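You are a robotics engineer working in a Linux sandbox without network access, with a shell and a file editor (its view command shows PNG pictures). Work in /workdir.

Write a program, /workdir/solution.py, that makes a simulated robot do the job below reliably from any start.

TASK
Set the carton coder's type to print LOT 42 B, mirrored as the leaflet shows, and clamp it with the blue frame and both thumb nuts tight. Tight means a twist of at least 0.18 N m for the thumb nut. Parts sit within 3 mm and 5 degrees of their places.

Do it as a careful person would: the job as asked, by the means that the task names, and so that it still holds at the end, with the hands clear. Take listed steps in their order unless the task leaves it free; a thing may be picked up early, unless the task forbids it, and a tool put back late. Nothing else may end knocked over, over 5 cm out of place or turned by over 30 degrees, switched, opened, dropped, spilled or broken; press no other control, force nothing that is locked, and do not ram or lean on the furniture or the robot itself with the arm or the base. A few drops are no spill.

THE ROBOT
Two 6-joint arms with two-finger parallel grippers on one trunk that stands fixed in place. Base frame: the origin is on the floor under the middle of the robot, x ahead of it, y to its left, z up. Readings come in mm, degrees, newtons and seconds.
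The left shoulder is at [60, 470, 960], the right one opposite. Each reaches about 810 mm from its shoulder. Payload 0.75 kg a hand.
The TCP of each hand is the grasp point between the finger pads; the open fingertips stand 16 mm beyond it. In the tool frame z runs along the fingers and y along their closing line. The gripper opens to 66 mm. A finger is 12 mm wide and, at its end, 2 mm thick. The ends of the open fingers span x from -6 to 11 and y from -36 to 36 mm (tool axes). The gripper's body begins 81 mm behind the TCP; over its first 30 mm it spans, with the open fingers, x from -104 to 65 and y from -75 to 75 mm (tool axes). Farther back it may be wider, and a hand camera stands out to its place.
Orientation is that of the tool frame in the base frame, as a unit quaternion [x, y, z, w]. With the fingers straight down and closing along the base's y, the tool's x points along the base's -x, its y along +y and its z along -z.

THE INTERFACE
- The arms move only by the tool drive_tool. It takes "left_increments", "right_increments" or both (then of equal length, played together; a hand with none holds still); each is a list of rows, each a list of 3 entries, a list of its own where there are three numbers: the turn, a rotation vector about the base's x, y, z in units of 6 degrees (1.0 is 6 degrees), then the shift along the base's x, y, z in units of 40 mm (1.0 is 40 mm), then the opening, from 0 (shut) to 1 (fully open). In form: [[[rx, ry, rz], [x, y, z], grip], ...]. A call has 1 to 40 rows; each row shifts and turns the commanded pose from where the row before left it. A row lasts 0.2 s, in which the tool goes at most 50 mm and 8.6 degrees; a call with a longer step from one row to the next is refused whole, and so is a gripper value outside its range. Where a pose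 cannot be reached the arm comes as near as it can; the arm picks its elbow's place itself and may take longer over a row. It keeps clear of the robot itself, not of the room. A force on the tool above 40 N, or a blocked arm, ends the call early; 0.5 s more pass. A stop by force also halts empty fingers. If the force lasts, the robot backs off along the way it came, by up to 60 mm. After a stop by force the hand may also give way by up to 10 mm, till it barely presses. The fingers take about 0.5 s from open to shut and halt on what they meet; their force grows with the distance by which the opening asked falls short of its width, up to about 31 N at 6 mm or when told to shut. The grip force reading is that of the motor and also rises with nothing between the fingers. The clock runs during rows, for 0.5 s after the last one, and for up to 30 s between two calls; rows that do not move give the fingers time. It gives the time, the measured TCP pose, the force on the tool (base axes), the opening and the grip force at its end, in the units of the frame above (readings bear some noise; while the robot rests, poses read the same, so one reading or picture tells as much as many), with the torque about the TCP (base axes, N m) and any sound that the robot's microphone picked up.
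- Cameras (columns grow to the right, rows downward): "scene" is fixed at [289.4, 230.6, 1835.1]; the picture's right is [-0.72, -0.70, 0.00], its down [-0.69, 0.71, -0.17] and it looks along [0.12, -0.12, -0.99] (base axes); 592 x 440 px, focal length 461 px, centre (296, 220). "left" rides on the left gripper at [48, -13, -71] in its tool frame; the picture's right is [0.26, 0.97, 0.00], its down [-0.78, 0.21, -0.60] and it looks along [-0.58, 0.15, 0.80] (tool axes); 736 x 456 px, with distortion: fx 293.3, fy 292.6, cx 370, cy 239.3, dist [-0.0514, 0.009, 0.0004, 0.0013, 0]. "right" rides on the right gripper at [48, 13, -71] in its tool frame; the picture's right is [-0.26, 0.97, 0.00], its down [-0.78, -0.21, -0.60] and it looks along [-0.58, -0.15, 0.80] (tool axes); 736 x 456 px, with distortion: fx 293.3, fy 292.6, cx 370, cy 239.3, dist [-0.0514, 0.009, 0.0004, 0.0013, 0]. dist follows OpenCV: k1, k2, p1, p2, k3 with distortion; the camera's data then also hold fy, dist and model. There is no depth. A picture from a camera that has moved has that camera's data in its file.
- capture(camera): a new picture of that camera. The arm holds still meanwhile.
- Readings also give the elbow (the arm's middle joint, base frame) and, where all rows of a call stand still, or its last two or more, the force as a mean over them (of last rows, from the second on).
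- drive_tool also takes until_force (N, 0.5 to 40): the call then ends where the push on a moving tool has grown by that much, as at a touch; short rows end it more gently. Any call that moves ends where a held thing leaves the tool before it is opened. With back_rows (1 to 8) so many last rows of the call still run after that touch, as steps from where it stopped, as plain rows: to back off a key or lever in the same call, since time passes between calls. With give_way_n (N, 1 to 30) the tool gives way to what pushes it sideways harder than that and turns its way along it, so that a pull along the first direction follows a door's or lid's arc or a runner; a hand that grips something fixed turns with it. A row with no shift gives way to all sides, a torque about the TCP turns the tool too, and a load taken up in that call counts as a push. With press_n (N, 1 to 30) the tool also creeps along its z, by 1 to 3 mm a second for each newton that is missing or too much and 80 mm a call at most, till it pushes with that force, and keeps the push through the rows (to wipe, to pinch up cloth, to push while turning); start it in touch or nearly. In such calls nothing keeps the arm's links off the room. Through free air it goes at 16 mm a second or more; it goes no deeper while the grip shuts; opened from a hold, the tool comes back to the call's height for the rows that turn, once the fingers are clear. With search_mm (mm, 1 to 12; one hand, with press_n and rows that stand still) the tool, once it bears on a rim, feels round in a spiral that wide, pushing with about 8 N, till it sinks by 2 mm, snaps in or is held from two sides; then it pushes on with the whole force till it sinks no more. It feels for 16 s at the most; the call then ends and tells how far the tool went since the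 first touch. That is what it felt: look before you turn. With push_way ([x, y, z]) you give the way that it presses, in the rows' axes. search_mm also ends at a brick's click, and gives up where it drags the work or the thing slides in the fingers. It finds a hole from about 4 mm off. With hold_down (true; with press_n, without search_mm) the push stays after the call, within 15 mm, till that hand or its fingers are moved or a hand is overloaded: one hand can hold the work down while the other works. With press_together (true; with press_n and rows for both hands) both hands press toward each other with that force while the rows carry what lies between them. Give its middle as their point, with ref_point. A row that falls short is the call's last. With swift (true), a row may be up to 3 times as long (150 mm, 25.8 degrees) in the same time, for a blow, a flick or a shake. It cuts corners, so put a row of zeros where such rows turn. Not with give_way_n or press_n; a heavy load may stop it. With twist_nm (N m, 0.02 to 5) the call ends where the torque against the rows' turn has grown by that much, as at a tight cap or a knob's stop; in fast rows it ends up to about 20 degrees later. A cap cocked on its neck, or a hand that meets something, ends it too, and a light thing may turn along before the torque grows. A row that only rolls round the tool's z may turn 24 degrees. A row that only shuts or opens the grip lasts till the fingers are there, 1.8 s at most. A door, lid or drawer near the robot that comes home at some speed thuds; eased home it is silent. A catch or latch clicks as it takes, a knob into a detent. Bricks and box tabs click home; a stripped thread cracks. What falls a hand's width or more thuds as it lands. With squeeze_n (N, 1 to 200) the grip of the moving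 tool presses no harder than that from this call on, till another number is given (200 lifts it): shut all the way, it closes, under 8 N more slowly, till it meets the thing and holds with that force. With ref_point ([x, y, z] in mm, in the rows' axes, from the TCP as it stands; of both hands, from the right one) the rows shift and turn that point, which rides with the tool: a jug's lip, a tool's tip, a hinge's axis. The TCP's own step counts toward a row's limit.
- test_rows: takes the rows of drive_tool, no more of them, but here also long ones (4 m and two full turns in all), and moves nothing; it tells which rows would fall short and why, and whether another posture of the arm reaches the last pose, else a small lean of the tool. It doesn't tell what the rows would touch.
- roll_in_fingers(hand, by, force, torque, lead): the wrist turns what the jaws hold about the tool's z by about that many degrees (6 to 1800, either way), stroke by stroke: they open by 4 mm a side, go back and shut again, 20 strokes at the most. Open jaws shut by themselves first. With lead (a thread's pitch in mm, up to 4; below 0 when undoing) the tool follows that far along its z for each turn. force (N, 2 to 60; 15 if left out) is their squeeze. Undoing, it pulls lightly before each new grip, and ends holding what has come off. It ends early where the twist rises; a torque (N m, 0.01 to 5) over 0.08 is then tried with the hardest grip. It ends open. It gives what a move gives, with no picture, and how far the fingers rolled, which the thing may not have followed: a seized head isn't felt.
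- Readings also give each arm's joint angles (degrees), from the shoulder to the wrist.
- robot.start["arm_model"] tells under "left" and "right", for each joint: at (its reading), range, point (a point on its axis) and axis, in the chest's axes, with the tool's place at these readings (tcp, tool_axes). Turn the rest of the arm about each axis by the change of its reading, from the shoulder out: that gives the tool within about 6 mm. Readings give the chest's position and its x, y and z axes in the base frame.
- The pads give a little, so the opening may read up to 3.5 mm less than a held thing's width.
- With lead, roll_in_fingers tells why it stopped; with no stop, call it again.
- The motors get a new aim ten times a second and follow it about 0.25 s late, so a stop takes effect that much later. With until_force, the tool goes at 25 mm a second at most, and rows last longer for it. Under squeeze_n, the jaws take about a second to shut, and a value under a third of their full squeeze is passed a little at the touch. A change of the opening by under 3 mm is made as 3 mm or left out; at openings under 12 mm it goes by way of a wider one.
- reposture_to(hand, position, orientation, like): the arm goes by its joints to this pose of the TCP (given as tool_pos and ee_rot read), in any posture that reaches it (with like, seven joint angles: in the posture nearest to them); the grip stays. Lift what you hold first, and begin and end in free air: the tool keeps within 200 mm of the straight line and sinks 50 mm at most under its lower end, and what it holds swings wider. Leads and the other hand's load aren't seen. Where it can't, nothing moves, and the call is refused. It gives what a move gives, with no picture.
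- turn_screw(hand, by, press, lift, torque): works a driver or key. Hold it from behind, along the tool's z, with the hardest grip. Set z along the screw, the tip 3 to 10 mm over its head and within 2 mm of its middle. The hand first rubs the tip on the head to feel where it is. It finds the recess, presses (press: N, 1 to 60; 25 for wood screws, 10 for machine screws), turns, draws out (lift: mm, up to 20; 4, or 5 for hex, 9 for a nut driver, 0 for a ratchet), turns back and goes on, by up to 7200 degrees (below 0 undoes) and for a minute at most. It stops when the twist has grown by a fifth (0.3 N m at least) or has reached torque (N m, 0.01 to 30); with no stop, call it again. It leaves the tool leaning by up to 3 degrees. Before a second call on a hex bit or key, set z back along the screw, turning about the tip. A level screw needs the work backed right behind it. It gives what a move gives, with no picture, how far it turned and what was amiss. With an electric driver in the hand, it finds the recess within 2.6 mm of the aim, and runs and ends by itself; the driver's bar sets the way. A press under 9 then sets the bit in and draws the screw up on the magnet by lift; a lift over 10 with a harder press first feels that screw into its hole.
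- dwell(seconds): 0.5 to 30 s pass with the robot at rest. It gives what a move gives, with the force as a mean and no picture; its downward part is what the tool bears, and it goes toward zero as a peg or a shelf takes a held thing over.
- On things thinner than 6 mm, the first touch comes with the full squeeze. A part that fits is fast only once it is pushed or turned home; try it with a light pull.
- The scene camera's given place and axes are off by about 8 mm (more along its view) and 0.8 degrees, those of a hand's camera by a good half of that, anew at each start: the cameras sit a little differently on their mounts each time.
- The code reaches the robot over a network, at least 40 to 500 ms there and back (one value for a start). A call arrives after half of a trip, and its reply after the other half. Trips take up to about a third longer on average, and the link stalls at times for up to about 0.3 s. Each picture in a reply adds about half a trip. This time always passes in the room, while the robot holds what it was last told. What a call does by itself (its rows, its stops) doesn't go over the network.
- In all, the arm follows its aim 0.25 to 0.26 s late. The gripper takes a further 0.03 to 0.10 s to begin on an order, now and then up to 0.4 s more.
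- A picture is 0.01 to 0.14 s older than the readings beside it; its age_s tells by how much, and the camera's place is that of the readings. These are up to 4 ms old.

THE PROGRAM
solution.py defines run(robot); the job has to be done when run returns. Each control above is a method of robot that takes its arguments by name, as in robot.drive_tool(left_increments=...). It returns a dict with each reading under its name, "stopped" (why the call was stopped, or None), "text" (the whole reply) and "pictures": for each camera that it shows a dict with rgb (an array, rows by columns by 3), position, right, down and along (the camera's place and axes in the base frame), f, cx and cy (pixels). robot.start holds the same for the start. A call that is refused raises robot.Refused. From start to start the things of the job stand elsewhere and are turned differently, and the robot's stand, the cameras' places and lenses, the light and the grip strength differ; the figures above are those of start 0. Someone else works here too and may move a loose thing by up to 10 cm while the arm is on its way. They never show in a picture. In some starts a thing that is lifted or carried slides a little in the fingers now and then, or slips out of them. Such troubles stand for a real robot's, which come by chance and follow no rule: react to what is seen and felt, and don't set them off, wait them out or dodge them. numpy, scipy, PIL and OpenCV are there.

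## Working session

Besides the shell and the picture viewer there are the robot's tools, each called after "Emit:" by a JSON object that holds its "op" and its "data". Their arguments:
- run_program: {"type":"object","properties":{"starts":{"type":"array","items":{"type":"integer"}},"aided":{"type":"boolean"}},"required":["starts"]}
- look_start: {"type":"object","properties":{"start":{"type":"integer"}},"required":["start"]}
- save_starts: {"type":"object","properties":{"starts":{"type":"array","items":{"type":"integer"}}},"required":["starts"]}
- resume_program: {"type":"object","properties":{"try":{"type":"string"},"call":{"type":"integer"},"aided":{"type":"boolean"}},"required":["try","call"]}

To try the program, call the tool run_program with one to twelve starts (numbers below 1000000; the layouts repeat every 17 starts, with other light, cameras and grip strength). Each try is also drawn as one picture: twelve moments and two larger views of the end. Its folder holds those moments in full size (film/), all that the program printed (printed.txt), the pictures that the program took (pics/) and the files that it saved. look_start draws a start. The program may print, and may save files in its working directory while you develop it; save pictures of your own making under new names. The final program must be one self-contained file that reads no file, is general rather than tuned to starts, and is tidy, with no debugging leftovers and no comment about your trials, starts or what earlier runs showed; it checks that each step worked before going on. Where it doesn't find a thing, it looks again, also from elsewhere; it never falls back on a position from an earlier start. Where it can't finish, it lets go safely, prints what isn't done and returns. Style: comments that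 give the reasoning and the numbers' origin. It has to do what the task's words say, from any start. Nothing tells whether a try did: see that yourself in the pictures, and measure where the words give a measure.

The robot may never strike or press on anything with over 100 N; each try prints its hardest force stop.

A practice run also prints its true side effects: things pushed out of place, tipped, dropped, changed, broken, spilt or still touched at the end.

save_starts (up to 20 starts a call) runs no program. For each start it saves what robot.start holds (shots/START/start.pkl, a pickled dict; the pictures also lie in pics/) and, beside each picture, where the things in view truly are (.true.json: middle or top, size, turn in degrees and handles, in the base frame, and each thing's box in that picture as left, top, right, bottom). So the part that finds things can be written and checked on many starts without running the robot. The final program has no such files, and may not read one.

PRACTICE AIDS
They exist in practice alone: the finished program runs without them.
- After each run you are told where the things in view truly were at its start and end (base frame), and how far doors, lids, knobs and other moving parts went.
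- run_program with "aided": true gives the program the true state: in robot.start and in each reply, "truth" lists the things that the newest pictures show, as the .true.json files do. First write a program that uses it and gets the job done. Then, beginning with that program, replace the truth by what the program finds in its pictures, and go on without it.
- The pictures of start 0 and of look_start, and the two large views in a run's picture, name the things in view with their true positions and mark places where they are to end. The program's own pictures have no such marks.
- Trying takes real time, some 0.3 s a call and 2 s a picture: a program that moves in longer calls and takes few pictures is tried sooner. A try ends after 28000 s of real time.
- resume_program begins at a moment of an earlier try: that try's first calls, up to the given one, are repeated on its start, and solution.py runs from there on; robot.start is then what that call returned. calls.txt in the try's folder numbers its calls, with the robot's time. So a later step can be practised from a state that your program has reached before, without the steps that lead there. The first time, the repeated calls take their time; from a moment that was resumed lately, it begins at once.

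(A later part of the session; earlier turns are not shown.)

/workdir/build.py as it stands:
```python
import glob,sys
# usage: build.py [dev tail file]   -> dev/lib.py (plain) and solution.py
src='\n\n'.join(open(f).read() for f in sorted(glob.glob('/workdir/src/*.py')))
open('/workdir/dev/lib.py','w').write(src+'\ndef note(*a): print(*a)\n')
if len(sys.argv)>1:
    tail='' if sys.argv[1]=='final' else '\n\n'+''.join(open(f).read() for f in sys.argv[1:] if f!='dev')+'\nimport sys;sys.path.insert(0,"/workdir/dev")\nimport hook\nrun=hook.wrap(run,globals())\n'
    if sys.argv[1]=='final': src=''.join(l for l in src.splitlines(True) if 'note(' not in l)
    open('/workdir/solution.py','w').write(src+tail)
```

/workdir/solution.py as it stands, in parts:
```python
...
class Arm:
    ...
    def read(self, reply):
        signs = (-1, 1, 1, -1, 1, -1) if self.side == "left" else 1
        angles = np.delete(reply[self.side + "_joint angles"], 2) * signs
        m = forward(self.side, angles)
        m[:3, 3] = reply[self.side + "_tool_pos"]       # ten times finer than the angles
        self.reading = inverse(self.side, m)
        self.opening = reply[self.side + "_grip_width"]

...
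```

Emit:
{"op": "run_program", "data": {"starts": [210,248,300,301,302,303,304,305]}}

```text
start 210: the program ran to its end; ended at 1689 s after 820 calls; force stops 0; side effects: none; picture: runs/046_start210/film.png
truly, at the start (base frame, mm): letter b type block middle [645.0, -403.0, 772.0], turned 17.0 degrees; figure two type block middle [687.0, -439.0, 766.0], turned 44.0 degrees; figure four type block middle [709.0, -414.0, 772.0], turned 179.0 degrees; word lot type block middle [471.0, -585.0, 772.0], turned -169.0 degrees; clamp frame middle [557.0, -703.0, 773.0], turned -81.0 degrees; thumb nut middle [725.0, -464.0, 770.0], turned 147.0 degrees; thumb nut middle [601.0, -545.0, 770.0], turned -114.0 degrees; figure seven type block middle [541.0, -522.0, 780.0], turned -101.0 degrees; figure one type block middle [558.0, -433.0, 780.0], turned -101.0 degrees; type board middle [561.0, -418.0, 762.0], turned -101.0 degrees; letter a type block middle [580.0, -320.0, 780.0], turned -101.0 degrees
truly, at the end (base frame, mm): letter b type block middle [676.0, -540.0, 786.0], turned -101.0 degrees; figure two type block middle [672.0, -556.0, 786.0], turned -101.0 degrees; figure four type block middle [669.0, -571.0, 786.0], turned -101.0 degrees; word lot type block middle [664.0, -596.0, 786.0], turned -101.0 degrees; clamp frame middle [670.0, -572.0, 783.0], turned -101.0 degrees; thumb nut middle [682.0, -503.0, 798.0], turned 25.0 degrees; thumb nut middle [655.0, -640.0, 798.0], turned -105.0 degrees; figure seven type block middle [541.0, -522.0, 780.0], turned -101.0 degrees; figure one type block middle [558.0, -433.0, 780.0], turned -101.0 degrees; type board middle [561.0, -418.0, 762.0], turned -101.0 degrees
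truly, parts that move: rear open box tuck flap turns from 10 (shut) to 80 (open) degrees: 62 at the start, 62 to 62 on the way, 62 at the end; rear open box lid turns from 0 (shut) to 115 (open) degrees: 115 at the start, 115 to 115 on the way, 115 at the end; rear open box right dust flap turns from 0 (shut) to 150 (open) degrees: 112 at the start, 112 to 112 on the way, 112 at the end; rear open box left dust flap turns from 0 (shut) to 150 (open) degrees: 112 at the start, 112 to 112 on the way, 112 at the end
Trying again: the 2 does not come into a grip that fits it

start 248: the program ran to its end; ended at 1786 s after 756 calls; force stops 0; side effects: none; picture: runs/046_start248/film.png
truly, at the start (base frame, mm): letter b type block middle [537.0, -274.0, 773.0], turned 104.0 degrees; figure two type block middle [733.0, -270.0, 773.0], turned 52.0 degrees; figure four type block middle [703.0, -399.0, 773.0], turned -162.0 degrees; word lot type block middle [542.0, -586.0, 778.0], turned 117.0 degrees; clamp frame middle [515.0, -737.0, 774.0], turned -74.0 degrees; thumb nut middle [459.0, -608.0, 771.0], turned -124.0 degrees; thumb nut middle [631.0, -411.0, 771.0], turned -58.0 degrees; figure seven type block middle [544.0, -514.0, 781.0], turned -103.0 degrees; figure one type block middle [564.0, -426.0, 781.0], turned -103.0 degrees; type board middle [567.0, -411.0, 763.0], turned -103.0 degrees; letter a type block middle [589.0, -313.0, 781.0], turned -103.0 degrees; frame rest middle [515.0, -737.0, 765.0], turned -74.0 degrees
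truly, at the end (base frame, mm): letter b type block middle [659.0, -549.0, 787.0], turned -102.0 degrees; figure two type block middle [655.0, -565.0, 787.0], turned -102.0 degrees; figure four type block middle [652.0, -580.0, 787.0], turned -102.0 degrees; word lot type block middle [646.0, -606.0, 787.0], turned -102.0 degrees; clamp frame middle [652.0, -583.0, 784.0], turned 78.0 degrees; thumb nut middle [666.0, -514.0, 799.0], turned 67.0 degrees; thumb nut middle [636.0, -651.0, 799.0], turned 114.0 degrees; figure seven type block middle [544.0, -514.0, 781.0], turned -103.0 degrees; figure one type block middle [564.0, -425.0, 781.0], turned -103.0 degrees; type board middle [567.0, -411.0, 763.0], turned -103.0 degrees
truly, parts that move: rear open box tuck flap turns from 10 (shut) to 80 (open) degrees: 62 at the start, 62 to 62 on the way, 62 at the end; rear open box lid turns from 0 (shut) to 115 (open) degrees: 115 at the start, 115 to 115 on the way, 115 at the end; rear open box left dust flap turns from 0 (shut) to 150 (open) degrees: 112 at the start, 112 to 112 on the way, 112 at the end; rear open box right dust flap turns from 0 (shut) to 150 (open) degrees: 112 at the start, 112 to 112 on the way, 112 at the end
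Trying again: the 2 does not come into a grip that fits it

start 300: the program ran to its end; ended at 1376 s after 610 calls; force stops 0; side effects: none; picture: runs/046_start300/film.png
truly, at the start (base frame, mm): letter b type block middle [477.0, 307.0, 771.0], turned -146.0 degrees; figure two type block middle [528.0, 300.0, 771.0], turned 112.0 degrees; figure four type block middle [306.0, 316.0, 771.0], turned -126.0 degrees; word lot type block middle [481.0, 243.0, 771.0], turned -64.0 degrees; clamp frame middle [384.0, -80.0, 773.0], turned -104.0 degrees; thumb nut middle [495.0, 424.0, 770.0], turned -72.0 degrees; thumb nut middle [369.0, 457.0, 770.0], turned 15.0 degrees; figure seven type block middle [369.0, 118.0, 779.0], turned -86.0 degrees; frame rest middle [384.0, -80.0, 764.0], turned -104.0 degrees; figure one type block middle [363.0, 209.0, 779.0], turned -86.0 degrees; type board middle [362.0, 224.0, 762.0], turned -86.0 degrees; type holder middle [508.0, 58.0, 780.0], turned -86.0 degrees; letter a type block middle [356.0, 324.0, 779.0], turned -86.0 degrees; marker cap middle [597.0, 363.0, 766.0], turned 12.0 degrees; leaflet middle [577.0, -257.0, 891.0], turned -131.0 degrees; marker pen middle [608.0, 312.0, 767.0], turned 12.0 degrees
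truly, at the end (base frame, mm): letter b type block middle [503.0, 135.0, 785.0], turned -86.0 degrees; figure two type block middle [504.0, 119.0, 785.0], turned -87.0 degrees; figure four type block middle [505.0, 103.0, 785.0], turned -86.0 degrees; word lot type block middle [507.0, 78.0, 785.0], turned -86.0 degrees; clamp frame middle [506.0, 102.0, 783.0], turned -87.0 degrees; thumb nut middle [509.0, 33.0, 797.0], turned -64.0 degrees; thumb nut middle [501.0, 172.0, 798.0], turned 75.0 degrees; letter a type block middle [356.0, 324.0, 779.0], turned -86.0 degrees; figure one type block middle [363.0, 209.0, 779.0], turned -86.0 degrees; type board middle [362.0, 224.0, 762.0], turned -86.0 degrees; leaflet middle [577.0, -257.0, 891.0], turned -131.0 degrees
truly, parts that move: rear open box tuck flap turns from 10 (shut) to 80 (open) degrees: 62 at the start, 62 to 62 on the way, 62 at the end; rear open box lid turns from 0 (shut) to 115 (open) degrees: 115 at the start, 115 to 115 on the way, 115 at the end; rear open box right dust flap turns from 0 (shut) to 150 (open) degrees: 112 at the start, 112 to 112 on the way, 112 at the end

start 301: the program ran to its end; ended at 1707 s after 660 calls; force stops 0; side effects: none; picture: runs/046_start301/film.png
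truly, at the start (base frame, mm): letter b type block middle [436.0, 2.0, 762.0], turned -115.0 degrees; figure two type block middle [417.0, 119.0, 762.0], turned 83.0 degrees; figure four type block middle [407.0, -109.0, 762.0], turned -19.0 degrees; word lot type block middle [489.0, 218.0, 762.0], turned -65.0 degrees; clamp frame middle [415.0, -254.0, 764.0], turned -109.0 degrees; thumb nut middle [413.0, 47.0, 761.0], turned -110.0 degrees; thumb nut middle [268.0, 247.0, 761.0], turned -20.0 degrees; figure one type block middle [349.0, 92.0, 770.0], turned -84.0 degrees; frame rest middle [415.0, -254.0, 755.0], turned -109.0 degrees; type board middle [347.0, 107.0, 753.0], turned -84.0 degrees; figure seven type block middle [359.0, 2.0, 770.0], turned -84.0 degrees; letter a type block middle [336.0, 206.0, 770.0], turned -84.0 degrees; leaflet middle [584.0, -363.0, 881.0], turned -129.0 degrees; type holder middle [501.0, -52.0, 771.0], turned -84.0 degrees; marker pen middle [589.0, 207.0, 758.0], turned 14.0 degrees; rear open box tuck flap middle [724.0, -116.0, 921.0], turned to 62.0 degrees (shut 10.0, open 80.0)
truly, at the end (base frame, mm): letter b type block middle [493.0, 25.0, 776.0], turned -84.0 degrees; figure two type block middle [495.0, 9.0, 776.0], turned -84.0 degrees; figure four type block middle [496.0, -6.0, 776.0], turned -84.0 degrees; word lot type block middle [499.0, -32.0, 776.0], turned -84.0 degrees; clamp frame middle [497.0, -7.0, 773.0], turned 96.0 degrees; thumb nut middle [503.0, -77.0, 788.0], turned 47.0 degrees; thumb nut middle [489.0, 62.0, 788.0], turned 113.0 degrees; letter a type block middle [336.0, 206.0, 770.0], turned -84.0 degrees; frame rest middle [415.0, -254.0, 755.0], turned -109.0 degrees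; leaflet middle [584.0, -363.0, 881.0], turned -129.0 degrees
truly, parts that move: rear open box tuck flap turns from 10 (shut) to 80 (open) degrees: 62 at the start, 62 to 62 on the way, 62 at the end; rear open box lid turns from 0 (shut) to 115 (open) degrees: 115 at the start, 115 to 115 on the way, 115 at the end; rear open box right dust flap turns from 0 (shut) to 150 (open) degrees: 112 at the start, 112 to 112 on the way, 112 at the end

start 302: the program ran to its end; ended at 1541 s after 728 calls; force stops 0; side effects: none; picture: runs/046_start302/film.png
truly, at the start (base frame, mm): letter b type block middle [299.0, -144.0, 758.0], turned 77.0 degrees; figure two type block middle [542.0, 192.0, 758.0], turned 73.0 degrees; figure four type block middle [452.0, 101.0, 758.0], turned 81.0 degrees; word lot type block middle [472.0, 169.0, 758.0], turned -71.0 degrees; clamp frame middle [375.0, -231.0, 760.0], turned -92.0 degrees; thumb nut middle [440.0, -38.0, 757.0], turned -11.0 degrees; thumb nut middle [301.0, 33.0, 757.0], turned 114.0 degrees; leaflet middle [567.0, -445.0, 878.0], turned -133.0 degrees; letter a type block middle [360.0, 141.0, 766.0], turned -88.0 degrees; figure one type block middle [365.0, 26.0, 766.0], turned -88.0 degrees; type board middle [364.0, 41.0, 749.0], turned -88.0 degrees; frame rest middle [375.0, -231.0, 751.0], turned -92.0 degrees; rear open box tuck flap middle [724.0, -209.0, 917.0], turned to 62.0 degrees (shut 10.0, open 80.0); figure seven type block middle [368.0, -65.0, 766.0], turned -88.0 degrees; rear open box lid middle [743.0, -205.0, 860.0], turned to 115.0 degrees (shut 0.0, open 115.0); type holder middle [506.0, -129.0, 767.0], turned -88.0 degrees
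truly, at the end (base frame, mm): letter b type block middle [503.0, -49.0, 772.0], turned -88.0 degrees; figure two type block middle [504.0, -66.0, 772.0], turned -88.0 degrees; figure four type block middle [504.0, -81.0, 772.0], turned -88.0 degrees; word lot type block middle [505.0, -108.0, 772.0], turned -88.0 degrees; clamp frame middle [505.0, -83.0, 770.0], turned 92.0 degrees; thumb nut middle [506.0, -154.0, 784.0], turned -123.0 degrees; thumb nut middle [502.0, -14.0, 785.0], turned -48.0 degrees; leaflet middle [567.0, -445.0, 878.0], turned -133.0 degrees; frame rest middle [374.0, -232.0, 751.0], turned -92.0 degrees
truly, parts that move: rear open box tuck flap turns from 10 (shut) to 80 (open) degrees: 62 at the start, 62 to 62 on the way, 62 at the end; rear open box lid turns from 0 (shut) to 115 (open) degrees: 115 at the start, 115 to 115 on the way, 115 at the end; rear open box left dust flap turns from 0 (shut) to 150 (open) degrees: 112 at the start, 112 to 112 on the way, 112 at the end; rear open box right dust flap turns from 0 (shut) to 150 (open) degrees: 112 at the start, 112 to 112 on the way, 112 at the end
Trying again: the 2 is not where it was

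start 303: the program ran to its end; ended at 1639 s after 689 calls; force stops 0; side effects: none; picture: runs/046_start303/film.png
truly, at the start (base frame, mm): letter b type block middle [267.0, -40.0, 773.0], turned 18.0 degrees; figure two type block middle [351.0, 404.0, 773.0], turned -142.0 degrees; figure four type block middle [464.0, 258.0, 773.0], turned 121.0 degrees; word lot type block middle [528.0, 166.0, 775.0], turned 54.0 degrees; clamp frame middle [328.0, -165.0, 775.0], turned -89.0 degrees; thumb nut middle [412.0, 88.0, 772.0], turned 152.0 degrees; thumb nut middle [361.0, -39.0, 772.0], turned 61.0 degrees; frame rest middle [328.0, -165.0, 766.0], turned -89.0 degrees; leaflet middle [500.0, -315.0, 892.0], turned -139.0 degrees; type holder middle [472.0, 5.0, 781.0], turned -94.0 degrees; rear open box tuck flap middle [681.0, -97.0, 932.0], turned to 62.0 degrees (shut 10.0, open 80.0); figure seven type block middle [342.0, 83.0, 781.0], turned -94.0 degrees; figure one type block middle [348.0, 173.0, 781.0], turned -94.0 degrees; rear open box lid middle [701.0, -95.0, 875.0], turned to 115.0 degrees (shut 0.0, open 115.0); type board middle [348.0, 188.0, 764.0], turned -94.0 degrees; letter a type block middle [355.0, 288.0, 781.0], turned -94.0 degrees
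truly, at the end (base frame, mm): letter b type block middle [478.0, 83.0, 787.0], turned -94.0 degrees; figure two type block middle [476.0, 67.0, 787.0], turned -94.0 degrees; figure four type block middle [475.0, 52.0, 787.0], turned -94.0 degrees; word lot type block middle [473.0, 26.0, 787.0], turned -94.0 degrees; clamp frame middle [475.0, 51.0, 784.0], turned 86.0 degrees; thumb nut middle [470.0, -20.0, 799.0], turned 131.0 degrees; thumb nut middle [480.0, 120.0, 799.0], turned -60.0 degrees; letter a type block middle [355.0, 288.0, 781.0], turned -94.0 degrees; leaflet middle [500.0, -315.0, 892.0], turned -139.0 degrees; figure one type block middle [348.0, 173.0, 781.0], turned -94.0 degrees; type board middle [348.0, 188.0, 764.0], turned -94.0 degrees; sweet sachet middle [558.0, -497.0, 769.0], turned 166.0 degrees; frame rest middle [328.0, -165.0, 766.0], turned -89.0 degrees; sweet sachet middle [569.0, -479.0, 763.0], turned 107.0 degrees; sweet sachet middle [584.0, -534.0, 773.0], turned 122.0 degrees; sweet sachet middle [564.0, -596.0, 763.0], turned -114.0 degrees
truly, parts that move: rear open box tuck flap turns from 10 (shut) to 80 (open) degrees: 62 at the start, 62 to 62 on the way, 62 at the end; rear open box lid turns from 0 (shut) to 115 (open) degrees: 115 at the start, 115 to 115 on the way, 115 at the end; rear open box right dust flap turns from 0 (shut) to 150 (open) degrees: 112 at the start, 112 to 112 on the way, 112 at the end
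Trying again: the nut is not where it was

start 304: the program ran to its end; ended at 1414 s after 655 calls; force stops 0; side effects: none; picture: runs/046_start304/film.png
truly, at the start (base frame, mm): letter b type block middle [411.0, 165.0, 765.0], turned -128.0 degrees; figure two type block middle [345.0, -72.0, 758.0], turned 169.0 degrees; figure four type block middle [403.0, 27.0, 765.0], turned 86.0 degrees; word lot type block middle [527.0, 287.0, 765.0], turned -167.0 degrees; clamp frame middle [299.0, -196.0, 766.0], turned -94.0 degrees; thumb nut middle [445.0, 112.0, 763.0], turned -105.0 degrees; thumb nut middle [446.0, 231.0, 763.0], turned -132.0 degrees; letter a type block middle [366.0, 220.0, 773.0], turned -96.0 degrees; frame rest middle [299.0, -196.0, 757.0], turned -94.0 degrees; figure one type block middle [354.0, 106.0, 773.0], turned -96.0 degrees; figure seven type block middle [345.0, 15.0, 773.0], turned -96.0 degrees; type board middle [356.0, 121.0, 755.0], turned -96.0 degrees; type holder middle [473.0, -67.0, 773.0], turned -96.0 degrees; leaflet middle [489.0, -389.0, 884.0], turned -141.0 degrees; rear open box tuck flap middle [678.0, -177.0, 923.0], turned to 62.0 degrees (shut 10.0, open 80.0); marker cap middle [610.0, 220.0, 759.0], turned 2.0 degrees
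truly, at the end (base frame, mm): letter b type block middle [481.0, 10.0, 779.0], turned -96.0 degrees; figure two type block middle [479.0, -6.0, 779.0], turned -96.0 degrees; figure four type block middle [478.0, -21.0, 779.0], turned -96.0 degrees; word lot type block middle [475.0, -47.0, 779.0], turned -96.0 degrees; clamp frame middle [478.0, -23.0, 776.0], turned 84.0 degrees; thumb nut middle [470.0, -92.0, 791.0], turned 52.0 degrees; thumb nut middle [485.0, 47.0, 791.0], turned 99.0 degrees; leaflet middle [489.0, -389.0, 884.0], turned -141.0 degrees; letter a type block middle [366.0, 220.0, 773.0], turned -96.0 degrees; frame rest middle [299.0, -196.0, 757.0], turned -94.0 degrees
truly, parts that move: rear open box tuck flap turns from 10 (shut) to 80 (open) degrees: 62 at the start, 62 to 62 on the way, 62 at the end; rear open box lid turns from 0 (shut) to 115 (open) degrees: 115 at the start, 115 to 115 on the way, 115 at the end; rear open box right dust flap turns from 0 (shut) to 150 (open) degrees: 112 at the start, 112 to 112 on the way, 112 at the end

start 305: the program ran to its end; ended at 1634 s after 698 calls; force stops 0; side effects: none; picture: runs/046_start305/film.png
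truly, at the start (base frame, mm): letter b type block middle [460.0, 116.0, 772.0], turned -106.0 degrees; figure two type block middle [462.0, -14.0, 772.0], turned 139.0 degrees; figure four type block middle [452.0, 32.0, 772.0], turned -147.0 degrees; word lot type block middle [535.0, 137.0, 772.0], turned -71.0 degrees; clamp frame middle [453.0, -229.0, 773.0], turned -80.0 degrees; thumb nut middle [429.0, 235.0, 770.0], turned -177.0 degrees; thumb nut middle [537.0, 254.0, 770.0], turned 104.0 degrees; letter a type block middle [371.0, 192.0, 780.0], turned -81.0 degrees; figure seven type block middle [404.0, -12.0, 780.0], turned -81.0 degrees; figure one type block middle [389.0, 78.0, 780.0], turned -81.0 degrees; type board middle [387.0, 93.0, 762.0], turned -81.0 degrees; frame rest middle [453.0, -229.0, 764.0], turned -80.0 degrees; type holder middle [548.0, -58.0, 780.0], turned -81.0 degrees; marker cap middle [606.0, 255.0, 767.0], turned 17.0 degrees; marker pen middle [623.0, 205.0, 767.0], turned 17.0 degrees; leaflet middle [648.0, -364.0, 891.0], turned -126.0 degrees
truly, at the end (base frame, mm): letter b type block middle [537.0, 19.0, 786.0], turned -81.0 degrees; figure two type block middle [539.0, 3.0, 786.0], turned -81.0 degrees; figure four type block middle [541.0, -12.0, 786.0], turned -81.0 degrees; word lot type block middle [546.0, -38.0, 786.0], turned -81.0 degrees; clamp frame middle [542.0, -13.0, 783.0], turned 99.0 degrees; thumb nut middle [530.0, 56.0, 798.0], turned -86.0 degrees; thumb nut middle [552.0, -83.0, 798.0], turned -92.0 degrees; letter a type block middle [371.0, 192.0, 780.0], turned -81.0 degrees; frame rest middle [453.0, -229.0, 764.0], turned -80.0 degrees
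truly, parts that move: rear open box tuck flap turns from 10 (shut) to 80 (open) degrees: 62 at the start, 62 to 62 on the way, 62 at the end; rear open box lid turns from 0 (shut) to 115 (open) degrees: 115 at the start, 115 to 115 on the way, 115 at the end; rear open box right dust flap turns from 0 (shut) to 150 (open) degrees: 112 at the start, 112 to 112 on the way, 112 at the end
Trying again: the LOT is not where it was
```

```bash
cd /workdir && python3 build.py final && python3 -c "import ast;ast.parse(open('solution.py').read())" && wc -l solution.py && awk 'length>100' solution.py | head; grep -n -i -E "note\(|hook|truth|open\(|import |trial|earlier run|start [0-9]" solution.py | head -40
```

```text
2185 solution.py
10:from collections import namedtuple
12:import cv2
13:import numpy as np
14:from numpy.linalg import inv, norm
15:from scipy.optimize import least_squares
16:from scipy.spatial.transform import Rotation
```

```bash
cd /workdir && sed -n 1,560p solution.py
```

```text
"""Set the carton coder's type to LOT 42 B and clamp it with the frame and both thumb nuts.

The arms are soft and their readings are some degrees off, so everything is placed by the
hand cameras: each arm is first calibrated against the type holder, each part is measured
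where it lies and again in the fingers, and the last millimetre is left to the arm's give.

Units are mm, degrees, N and N m.  A pose is a 4 x 4 matrix.  Part sizes were measured on
the parts with the calibrated hand cameras; arm and gripper sizes are from the robot's data.
"""
from collections import namedtuple

import cv2
import numpy as np
from numpy.linalg import inv, norm
from scipy.optimize import least_squares
from scipy.spatial.transform import Rotation


class Trouble(Exception):
    """A step did not work; the message says what was seen or felt."""


class Resisted(Trouble):
    """A turn ended at the twist that it was limited to."""


# ---------------------------------------------------------------- geometry

def pose(x=0.0, y=0.0, z=0.0, rx=0.0, ry=0.0, rz=0.0):
    """The pose with this position and this rotation vector."""
    m = np.eye(4)
    m[:3, :3] = cv2.Rodrigues(np.radians([float(rx), float(ry), float(rz)]))[0]
    m[:3, 3] = x, y, z
    return m


def six(m):
    """Position and rotation vector of a pose: the inverse of pose()."""
    return np.r_[m[:3, 3], np.degrees(Rotation.from_matrix(m[:3, :3]).as_rotvec())]


def apply(m, points):
    return np.asarray(points, float) @ m[:3, :3].T + m[:3, 3]


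def shifted(m, by):
    """The pose (or stack of poses) moved along the base axes."""
    m = np.array(m)
    m[..., :3, 3] += by
    return m


def raised(m, by):
    return shifted(m, (0, 0, by))


def lean(m):
    """Angle between the pose's z axis and the vertical."""
    return np.degrees(np.arccos(np.clip(m[..., 2, 2], -1, 1)))


def heading(v):
    return np.degrees(np.arctan2(v[..., 1], v[..., 0]))


def unit(v):
    return v / (norm(v, axis=-1, keepdims=True) + 1e-12)


def turn_onto(a, b):
    """The shortest rotation that takes direction a to direction b."""
    a, b = unit(np.asarray(a, float)), unit(np.asarray(b, float))
    axis = np.cross(a, b)
    return pose(0, 0, 0, *unit(axis) * np.degrees(np.arctan2(norm(axis), a @ b)))


def box(x0, x1, y0, y1, z0, z1):
    return np.array([(x, y, z) for x in (x0, x1) for y in (y0, y1) for z in (z0, z1)], float)


def circle(radius, z, x=0.0, count=24):
    a = np.arange(count) * 2 * np.pi / count
    return np.c_[x + radius * np.cos(a), radius * np.sin(a), np.full(count, float(z))]


def rectangle(half_x, half_y, z):
    return np.array([(-half_x, -half_y, z), (half_x, -half_y, z),
                     (half_x, half_y, z), (-half_x, half_y, z)], float)


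# ---------------------------------------------------------------- arm kinematics
# Joints: azimuth, shoulder, elbow, forearm roll, wrist pitch, tool spin.  The lengths and
# the crank in the upper arm follow from the joint axes in robot.start["arm_model"].

SHOULDER = {"left": np.array([60.0, 470.0, 960.0]), "right": np.array([60.0, -470.0, 960.0])}
UPPER_ARM, CRANK, FOREARM, HAND = 305.85, 11.25, 300.0, 199.8


def about(axis, angles):
    """Rotation matrices about the y (1) or z (2) axis, for any array of angles."""
    a = np.radians(angles)
    i, j = (axis + 1) % 3, (axis + 2) % 3
    r = np.zeros(np.shape(a) + (3, 3))
    r[..., axis, axis] = 1
    r[..., i, i] = r[..., j, j] = np.cos(a)
    r[..., j, i] = np.sin(a)
    r[..., i, j] = -np.sin(a)
    return r


def forward(side, q):
    """Tool pose(s) for joint angles."""
    q = np.moveaxis(np.asarray(q, float), -1, 0)
    base = about(2, q[0])
    forearm = base @ about(1, q[1] + q[2])
    tool = forearm @ about(2, q[3]) @ about(1, q[4]) @ about(2, q[5])
    m = np.zeros(tool.shape[:-2] + (4, 4))
    m[..., :3, :3], m[..., 3, 3] = tool, 1
    m[..., :3, 3] = (SHOULDER[side] + UPPER_ARM * (base @ about(1, q[1] + CRANK))[..., 2]
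                     + FOREARM * forearm[..., 2] + HAND * tool[..., 2])
    return m


def inverse(side, m):
    """Joint angles (elbow up) for tool pose(s); out of reach, the elbow comes out straight."""
    w = m[..., :3, 3] - HAND * m[..., :3, 2] - SHOULDER[side]
    cosine = ((w * w).sum(-1) - UPPER_ARM ** 2 - FOREARM ** 2) / (2 * UPPER_ARM * FOREARM)
    bend = np.arccos(np.clip(cosine, -1, 1))
    upper = (np.arctan2(norm(w[..., :2], axis=-1), w[..., 2])
             - np.arctan2(FOREARM * np.sin(bend), UPPER_ARM + FOREARM * np.cos(bend)))
    q1, q2, q3 = heading(w), np.degrees(upper) - CRANK, np.degrees(bend) + CRANK
    r = np.swapaxes(about(2, q1) @ about(1, q2 + q3), -1, -2) @ m[..., :3, :3]
    spin = np.degrees(np.arctan2(r[..., 2, 1], -r[..., 2, 0]))
    return np.stack([q1, q2, q3, heading(r[..., 2]), lean(r), spin], -1)


# ---------------------------------------------------------------- pictures and edge fitting

class Picture:
    """A picture with its lens, the camera's pose and a mask of what the fingers hide."""

    def __init__(self, data):
        self.rgb = np.asarray(data["rgb"])
        self.size = np.array(self.rgb.shape[1::-1])
        self.focal = np.array([data["f"], data.get("fy", data["f"])], float)
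        self.centre = np.array([data["cx"], data["cy"]], float)
        self.dist = np.array(data.get("dist", np.zeros(5)), float)
        u, _, v = np.linalg.svd(np.array([data["right"], data["down"], data["along"]]).T)
        self.camera = pose(*data["position"])
        self.camera[:3, :3] = u @ v
        self.clear = np.ones(self.rgb.shape[:2], np.uint8)
        cv2.rectangle(self.clear, (0, 0), tuple(map(int, self.size - 1)), 0, 6)
        self.channels = {}

    def channel(self, name):
        """One number a pixel, high where the picture has the named quality."""
        if name not in self.channels:
            r, g, b = cv2.split(cv2.GaussianBlur(self.rgb.astype(np.float32), (0, 0), 0.7))
            self.channels[name] = CHANNELS[name](r, g, b).astype(np.float32)
        return self.channels[name]

    def project(self, points):
        """Pixels of base-frame points; what is behind the camera lands far outside."""
        p = (np.asarray(points, float) - self.camera[:3, 3]) @ self.camera[:3, :3]
        depth = np.maximum(p[..., 2], 0.4 * norm(p[..., :2], axis=-1) + 1e-6)
        x, y = p[..., 0] / depth, p[..., 1] / depth
        k1, k2, p1, p2, k3 = self.dist
        r = x * x + y * y
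        gain = 1 + r * (k1 + r * (k2 + r * k3))
        return self.centre + self.focal * np.stack(
            [x * gain + 2 * p1 * x * y + p2 * (r + 2 * x * x),
             y * gain + 2 * p2 * x * y + p1 * (r + 2 * y * y)], -1)

    def rays(self, pixels):
        """Base-frame directions in which these pixels look."""
        lens = np.diag([*self.focal, 1])
        lens[:2, 2] = self.centre
        flat = cv2.undistortPoints(np.array(pixels, float).reshape(-1, 1, 2), lens, self.dist)
        return unit(np.c_[flat[:, 0], np.ones(len(flat))]) @ self.camera[:3, :3].T

    def on_level(self, pixels, z):
        """Where the pixels' rays meet the level plane at height z."""
        d = self.rays(pixels)
        return self.camera[:3, 3] + d * (z - self.camera[2, 3]) / np.minimum(d[:, 2:], -1e-3)

    def sees(self, points):
        return sample(self.clear, self.project(points), cv2.INTER_NEAREST) > 0

    def hide(self, points, margin=2):
        """Mask the convex solid with these corners."""
        hull = cv2.convexHull(self.project(points).round().astype(np.int32))
        cv2.fillConvexPoly(self.clear, hull, 0)
        cv2.polylines(self.clear, [hull], True, 0, 2 * margin)


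def dark_share(r, g, b):
    """1 for black plastic, 0 for the table, which is most of a picture's brighter half."""
    level = np.maximum(np.maximum(r, g), b)
    return np.clip((0.68 - level / np.percentile(level[::4, ::4], 80)) / 0.25, 0, 1)


# The first four are linear in the colours, so that blur does not move their edges.
# The others run from 0 to 1 and say what a pixel is made of, whatever the light.
CHANNELS = {
    "red": lambda r, g, b: r,
    "black": lambda r, g, b: -np.maximum(np.maximum(r, g), b),
    "yellow": lambda r, g, b: (r + g) / 2 - b,
    "blue": lambda r, g, b: b - r,
    "brass": lambda r, g, b: (np.clip(((g - b) / (g + 15) - 0.16) / 0.25, 0, 1)
                              * np.clip(((g - b) / (abs(r - b) + 1) - 0.53) / 0.1, 0, 1)),
    "paint": lambda r, g, b: np.clip(((b - r) / (b + 15) - 0.4) / 0.15, 0, 1),
    "dark": lambda r, g, b: (dark_share(r, g, b)
                             * np.clip((0.3 - abs(r - b) / (g + 40)) / 0.1, 0, 1)),
    "bare": lambda r, g, b: (1 - dark_share(r, g, b)) * (abs(r - b) < 0.25 * g),
}


def sample(image, pixels, how=cv2.INTER_LINEAR):
    """The image's values at these pixels, 0 outside it."""
    pixels = np.asarray(pixels, np.float32)
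    if not pixels.size:
        return np.zeros(pixels.shape[:-1], image.dtype)
    grid = pixels.reshape(len(pixels) if pixels.ndim > 1 else 1, -1, 2)
    return cv2.remap(image, grid, None, how).reshape(pixels.shape[:-1] + image.shape[2:])


# Points on a part's edges with the edges' directions.  Seen from the camera, the named
# channel is higher to the left of an edge: inside an outline that runs anticlockwise.
# The real edge may stray from the model by `rough` mm.
Edges = namedtuple("Edges", "points ways channel rough", defaults=[0.4])
# A fitted pose, the share of its visible edge points that were found where it puts them,
# their number, and the information matrix of its six numbers (in the part's own axes).
Fit = namedtuple("Fit", "pose share count information")


def edges_between(starts, ends, channel, step):
    starts, ends = np.asarray(starts, float), np.asarray(ends, float)
    counts = np.maximum(1, norm(ends - starts, axis=1) // step).astype(int)
    which = np.repeat(np.arange(len(counts)), counts)
    part = (np.arange(len(which)) - (np.cumsum(counts) - counts)[which] + 0.5) / counts[which]
    span = (ends - starts)[which]
    return Edges(starts[which] + span * part[:, None], unit(span), channel)


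def loop(corners, channel, step):
    return edges_between(corners, np.roll(corners, -1, 0), channel, step)


def only(edges, keep):
    return edges._replace(points=edges.points[keep], ways=edges.ways[keep])


def reverse(edges):
    return edges._replace(ways=-edges.ways)


def faces_eye(edges, eye):
    """Whether the upright wall below each point of a level, anticlockwise rim is in view."""
    return np.cross(edges.ways, eye - edges.points)[:, 2] < 0


def with_walls(edges, eye, drop):
    """The outline of a low raised shape: its foot where a wall shows, else its rim."""
    return edges._replace(points=edges.points - np.outer(faces_eye(edges, eye), (0, 0, drop)))


def skyline(solid, eye):
    """The corners of a convex solid that make its outline, anticlockwise as the eye sees it."""
    local = (solid - eye) @ turn_onto((0, 0, 1), solid.mean(0) - eye + 1e-3)[:3, :3]
    flat = (local[:, :2] / np.maximum(local[:, 2:], 1)).astype(np.float32)
    return solid[cv2.convexHull(flat, clockwise=True, returnPoints=False)[:, 0]]


def in_line_with(corners, eye, points):
    """Whether the points are seen within the outline with these corners."""
    inward = unit(np.cross(np.roll(corners, -1, 0) - eye, corners - eye))
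    return ((points - eye) @ inward.T > -0.15).all(1)


def outline(solids, eye, channel, step):
    """The common outline of several convex solids."""
    lines = [skyline(solid, eye) for solid in solids]
    found = []
    for line in lines:
        edges = loop(line, channel, step)
        for other in lines:
            if other is not line:
                outside = edges.points + 0.5 * unit(np.cross(edges.ways, eye - edges.points))
                edges = only(edges, ~in_line_with(other, eye, outside))
        found.append(edges)
    return found


def moved(model, m):
    """The same model of edges in a frame in which the part has pose m."""
    return lambda eye: [edges._replace(points=apply(m, edges.points), ways=edges.ways @ m[:3, :3].T)
                        for edges in model(apply(inv(m), eye))]


def in_picture(picture, m, edges):
    """Pixels of a part's edge points and the normals there, toward the higher side."""
    pixels = picture.project(apply(m, edges.points))
    along = unit(picture.project(apply(m, edges.points + 0.1 * edges.ways)) - pixels)
    return pixels, along[:, ::-1] * (1, -1)


def find_edges(picture, m, edges, reach):
    """Look up to `reach` pixels to both sides of each visible edge point for the real edge.

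    Returns the points, the pixels found, the normals, and whether there was any contrast.
    """
    edges = only(edges, picture.sees(apply(m, edges.points)))
    pixels, normals = in_picture(picture, m, edges)
    steps = np.arange(-reach - 1, reach + 1.01, 0.5)
    line = pixels[:, None] + normals[:, None] * steps[:, None]
    aside = normals[:, None, ::-1] * (-1, 1)
    profile = sum(sample(picture.channel(edges.channel), line + k * aside) for k in (-1, 0, 1)) / 3
    visible = sample(picture.clear, line[:, 1:-1], cv2.INTER_NEAREST)
    slope = (profile[:, 2:] - profile[:, :-2]) * visible
    steps = steps[1:-1]
    best = np.argmax((slope * np.exp(-0.5 * (steps / reach) ** 2))[:, 1:-1], 1) + 1
    before, peak, after = (slope[np.arange(len(best)), best + k] for k in (-1, 0, 1))
    fine = np.clip(0.5 * (before - after) / np.minimum(before - 2 * peak + after, -1e-6), -1, 1)
    found = pixels + normals * (steps[best] + 0.5 * fine)[:, None]
    return edges.points, found, normals, peak > 4        # grain makes slopes of 1 to 2


def fit(model, guess, pictures, spread, reaches, start=None):
    """Move a part until its edges lie on those in the pictures.

    `model(eye)` gives the part's edges as seen from a place in its own frame.  `spread` is
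    how far (3 mm and 3 degree values, own axes) the part is likely to be from the guess.
    The search begins at the guess unless another start is given, and takes one round for
    each of the `reaches` (pixels).  Each round is four Gauss-Newton steps.
    """
    m = guess if start is None else start
    prior = np.diag(1 / np.square(np.asarray(spread, float)))
    for reach in reaches:
        marks = [(picture, edges.rough, *find_edges(picture, m, edges, reach))
                 for picture in pictures for edges in model(apply(inv(m), picture.camera[:3, 3]))]
        for _ in range(4):
            rows = []
            for picture, rough, points, found, normals, seen in marks:
                pixels = picture.project(apply(m, points + 0.1 * np.eye(4, 3)[:, None]))
                pull = ((pixels[:3] - pixels[3]) * normals).sum(2).T / 0.1       # pixels a mm
                rows.append((((found - pixels[3]) * normals).sum(1), seen,
                             np.c_[pull, np.radians(np.cross(points, pull))],
                             np.maximum(1, rough * norm(pull, axis=1))))
            misses, contrast, slopes, allowed = map(np.concatenate, zip(*rows))
            stray = misses / np.maximum(reach / 4, allowed / 2)      # another edge counts little
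            weights = contrast / (1 + stray ** 2)
            information = slopes.T * weights @ slopes
            m = m @ pose(*np.linalg.solve(
                information + prior, slopes.T * weights @ misses - prior @ six(inv(guess) @ m)))
    good = contrast & (abs(misses) < allowed)
    return Fit(m, good.sum() / max(len(good), 1), int(good.sum()), information)


# ---------------------------------------------------------------- the holder and the parts
# Holder frame: origin on the table under the pocket's middle, x toward the handle, z up.

RIM, FLOOR, POCKET_END = 22.2, 14.4, 43.1        # top of the holder; its pocket
STUD_X, STUD_TOP = 70.3, 40.0
FRAME_THICKNESS = 6.0
THREAD_START, THREAD_END = 34.4, 28.4            # a nut's foot before and after its six turns
FOOT, SHOULDER_Z, FACE_Z = 8.0, 25.0, 26.7       # a block's flange, body and raised type
BEVEL = 0.8                                      # round the top of its body


def holder_edges(eye):
    """In red light the blue nest is dark, and the table and the aluminium on it are bright."""
    return [reverse(with_walls(loop(rectangle(101.85, 39.95, 4), "red", 5), eye, 4)),
            loop(rectangle(83, 21.07, RIM), "red", 4)]


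def pocket_edges(eye):
    """The holder's edges and, for close views that miss its ends, the pocket's dark bevel."""
    return holder_edges(eye) + [reverse(loop(rectangle(44.1, 13.4, RIM), "red", 3))]


def ring(x, half_x, half_y):
    return circle(1, 0, count=14)[:, :2] * (half_x, half_y) + (x, 0)


# Each block's length and the outline of its type, mirrored as it is seen from above:
# anticlockwise, holes clockwise.  In these axes a block stands as the leaflet shows it.
TYPE = {
    "LOT": (36.4, [[(-16.5, 7), (-16.5, 4.7), (-12.8, 4.7), (-12.8, -7), (-10.4, -7),
                    (-10.4, 4.7), (-6.7, 4.7), (-6.7, 7)],
                   ring(0.35, 6.1, 7.3), ring(0.35, 3.55, 5.1)[::-1],
                   [(7.6, -7), (16.3, -7), (16.3, 7), (14, 7), (14, -4.8), (7.6, -4.8)]]),
    "4": (16.0, [[(-3.9, 7.1), (-3.9, -2.1), (-6.2, -2.1), (-6.2, -4.2), (-3.9, -4.2),
                  (-3.9, -7.1), (-1.1, -7.1), (-1.1, -4.2), (6.2, -4.2), (6.2, -2), (-0.4, 7.1)],
                 [(-1.2, 4.6), (3.6, -2.1), (-1.1, -2.1)]]),
    "2": (14.6, [[(-5.8, -7.1), (5.8, -7.1), (5.8, -5.2), (3.5, -2.4), (-1.8, 1.5), (-2.5, 3.5),
                  (-1.2, 4.9), (1, 4.9), (2.3, 3.1), (5.5, 3.4), (4.3, 5.9), (1.5, 7.1), (-2, 7.1),
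                  (-4.8, 5.8), (-5.7, 3.2), (-4.7, 0.3), (2.6, -4.9), (-5.8, -4.9)]]),
    "B": (17.6, [[(6.2, 7.1), (-1.5, 7.1), (-4, 6.3), (-5.3, 4.6), (-5.3, 2.4), (-3.5, 0.5),
                  (-5.5, -1), (-6.2, -3.2), (-5.3, -5.6), (-2.5, -7.1), (6.2, -7.1)],
                 [(3.4, 1.4), (-1, 1.4), (-2.3, 2.3), (-2.3, 3.9), (-1, 4.9), (3.4, 4.9)],
                 [(3.4, -4.9), (-1.5, -4.9), (-3.2, -3.7), (-3.2, -2.1), (-1.5, -0.9),
                  (3.4, -0.9)]]),
    "7": (13.2, [[(5.1, 7), (-5.1, 7), (-5.1, 4.8), (-1.3, -1.5), (-0.2, -7.1), (3.1, -7.1),
                  (1.5, -1.3), (-2.4, 4.8), (5.1, 4.8)]]),
    "1": (12.0, [[(-3.4, -7), (3.4, -7), (3.4, -4.9), (0.9, -4.9), (0.9, 4.8), (3.3, 2.4),
                  (3.4, 4.8), (0.9, 7.1), (-1.2, 7.1), (-1.2, -4.9), (-3.4, -4.9)]]),
    "A": (18.8, [[(-6.4, -7), (-3.6, -7), (-2.3, -3.4), (2.3, -3.4), (3.6, -7), (6.4, -7),
                  (1.7, 7.2), (-1.7, 7.2)], [(-1.8, -1), (0, 5.2), (1.8, -1)]]),
}
ROW = ("LOT", "4", "2", "B")         # the leaflet's order, from the handle end on

DOWN = pose(ry=180)
PAD = np.array([3.0, 0.0, 13.0])     # tool point midway across the pads, 3 mm from their tips

CELL = 0.7                           # about the size of a pixel on the bench in a close view
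TILTS = np.arange(-150, 151, 7.5)


def grip_at(point, azimuth, tilt):
    """Tool pose that pinches at a point.  The jaws close level, across the azimuth.

    At a positive tilt the fingers point along the azimuth and the camera is on top.
    """
    return pose(*point, rz=azimuth + 180) @ DOWN @ pose(ry=tilt) @ pose(*-PAD)


def upright(poses):
    """Only a part that stands shows for sure which one it is, and which way round."""
    return lean(poses) < 40


def lowest(kind, m):
    return apply(m, kind.corners)[:, 2].min()


class Kind:
    """What one sort of part looks like, how it can rest and where it can be gripped.

    Each sort names its colour channel (`stuff`), the radius that a close view has to take
    in (`size`) and how far its middle may lie from that of its patch of colour (`slack`).
    Its grips are tool poses in its own frame, in families that each run through TILTS.
    """

    def __init__(self, name, solids, rests, azimuths, retreats=(0, 5), shifts=(0,)):
        self.name, self.solids = name, solids
        self.corners = np.vstack(solids)
        self.middle = (self.corners.min(0) + self.corners.max(0)) / 2
        self.rests = self.stances = [self.set_down(rest) for rest in rests]
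        # Shallow grips suit a narrow place and off-centre ones a far one, but both are less safe.
        self.grips, self.widths, self.risks = map(np.array, zip(*(
            (pose(shift) @ grip @ pose(z=-retreat), width, 1.5 * (retreat > 0) + abs(shift) / 25)
            for shift in shifts for retreat in retreats for azimuth in azimuths
            for grip, width in (self.grip(azimuth, tilt) for tilt in TILTS))))

    def set_down(self, m):
        """The pose moved so that the part rests on z = 0 with its middle over the origin."""
        return shifted(m, -np.r_[apply(m, self.middle)[:2], lowest(self, m)])

    def settled(self, m, table):
        """The rest that the part falls into when it is let go at pose m."""
        rest = max(self.rests, key=lambda r: r[2, :3] @ m[2, :3])
        level = self.set_down(m @ turn_onto(rest[2, :3], m[2, :3]))
        return shifted(level, (*apply(m, self.middle)[:2], table))

    def alike(self, m):
        """The poses that cannot be told from pose m."""
        return m[None]

    def oddity(self, m, ground):
        """By how much pose m has to match a picture better than others do, to be believed."""
        return 0.1 * (lean(m) > 150)         # it seldom stands on its head

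    def shape(self, eye):
        """Those of its edges that are the same whichever way round it lies."""
        return self.edges(eye)

    def marks(self, eye):
        """Those of its edges that still show when it is in its place."""
        return self.edges(eye)

    def gaps(self, eye):
        """Sets of outlines within which the part does not show its own colour."""
        return []


class Block(Kind):
    stuff, size, slack = "brass", 18, 14

    def __init__(self, name):
        self.length, strokes = TYPE[name]
        half = self.length / 2
        self.strokes = [np.c_[np.array(s, float), np.full(len(s), FACE_Z)] for s in strokes]
        ends = [np.roll(s, -1, 0) for s in self.strokes]
        self.face = edges_between(np.vstack(self.strokes), np.vstack(ends), "yellow", 1.3)
        # The top as a picture: brass 1, ink 0.
        size = np.int32(np.array([9, half]) / CELL)
        ink = [np.int32((s[:, :2] / CELL + size[::-1]) * 16) for s in self.strokes]
        top = cv2.fillPoly(np.ones(2 * size + 1, np.float32), ink, 0, shift=4)
        self.stamp = cv2.GaussianBlur(top, (0, 0), 0.7)
        # On a flank, the 3 mm of flange prop the foot up by 10 degrees.
        rests = [pose(), pose(ry=90), pose(ry=-90), pose(rx=100), pose(rx=-100), pose(rx=180)]
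        body = np.r_[box(-half, half, -9, 9, FOOT, SHOULDER_Z - BEVEL),
                     rectangle(half - BEVEL, 9 - BEVEL, SHOULDER_Z)]
        super().__init__(name, [box(-half, half, -12, 12, 0, FOOT), body], rests, (0, 90, 180, 270))

    def grip(self, azimuth, tilt):
        """Leaning fingers reach past the middle, but never toward the end that meets the row.

        On the flanks they keep off the flange, unless they come from its side.
        """
        ahead = 3.5 * np.sin(np.radians(2 * np.clip(tilt, -90, 90)))
        x, y, _ = apply(pose(rz=azimuth), (ahead, 0, 0))
        if azimuth % 180:
            return grip_at((x, y, 17.5 if abs(tilt) < 60 else 16), azimuth, tilt), self.length
        if abs(tilt) > 90:
            return grip_at((0, 0, 5), azimuth, tilt), 24
        return grip_at((min(x, 0) - 1, y, 17.5 if abs(tilt) < 75 else 18.5), azimuth, tilt), 18

    def gaps(self, eye):
        return [self.strokes] if eye[2] > FACE_Z else []

    def edges(self, eye):
        return self.shape(eye) + (self.marks(eye) if unit(eye - (0, 0, FACE_Z))[2] > 0.3 else [])

    def shape(self, eye):
        return outline(self.solids, eye, "yellow", 1.5)

    def marks(self, eye):
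        return [reverse(self.face)]


class Nut(Kind):
    stuff, size, slack = "dark", 18, 10
    width = 25.6

    def __init__(self):
        head = np.r_[circle(12.55, 14), circle(12.55, 24)]      # midway up the knurls
        stem = np.r_[circle(7, 0), circle(7, 14)]
        # On its side it rests on the rims of head and stem, which slope by 22.5 degrees,
        # or on the knurls alone.
        rests = [pose(ry=a) for a in (0, 67.5, 90, 180, -90, -67.5)]
        super().__init__("nut", [head, stem], rests, [0])
        # It may also come to lean on an edge.
        self.stances = [self.set_down(pose(ry=a)) for a in (0, 67.5, 90, 120, 150, 180)]

    def grip(self, azimuth, tilt):
        return grip_at((0, 0, 18), azimuth, tilt), self.width

    def alike(self, m):
        """It has no front.  The first of the poses leans about its y axis, as the rests do."""
        return np.array([m @ pose(rz=heading(-m[2, :3]) + spin) for spin in range(0, 360, 15)])

    def settled(self, m, table):
        spun = self.alike(m)[0]
        return super().settled(spun, table) @ inv(spun) @ m

    def edges(self, eye):
        found = [edges._replace(rough=0.8) for edges in outline(self.solids, eye, "black", 1.5)]
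        for end, way in (24, 1), (0, -1):
            if 0.4 < way * unit(eye - (0, 0, end))[2] < 0.95:        # end on, the bore isn't dark
```

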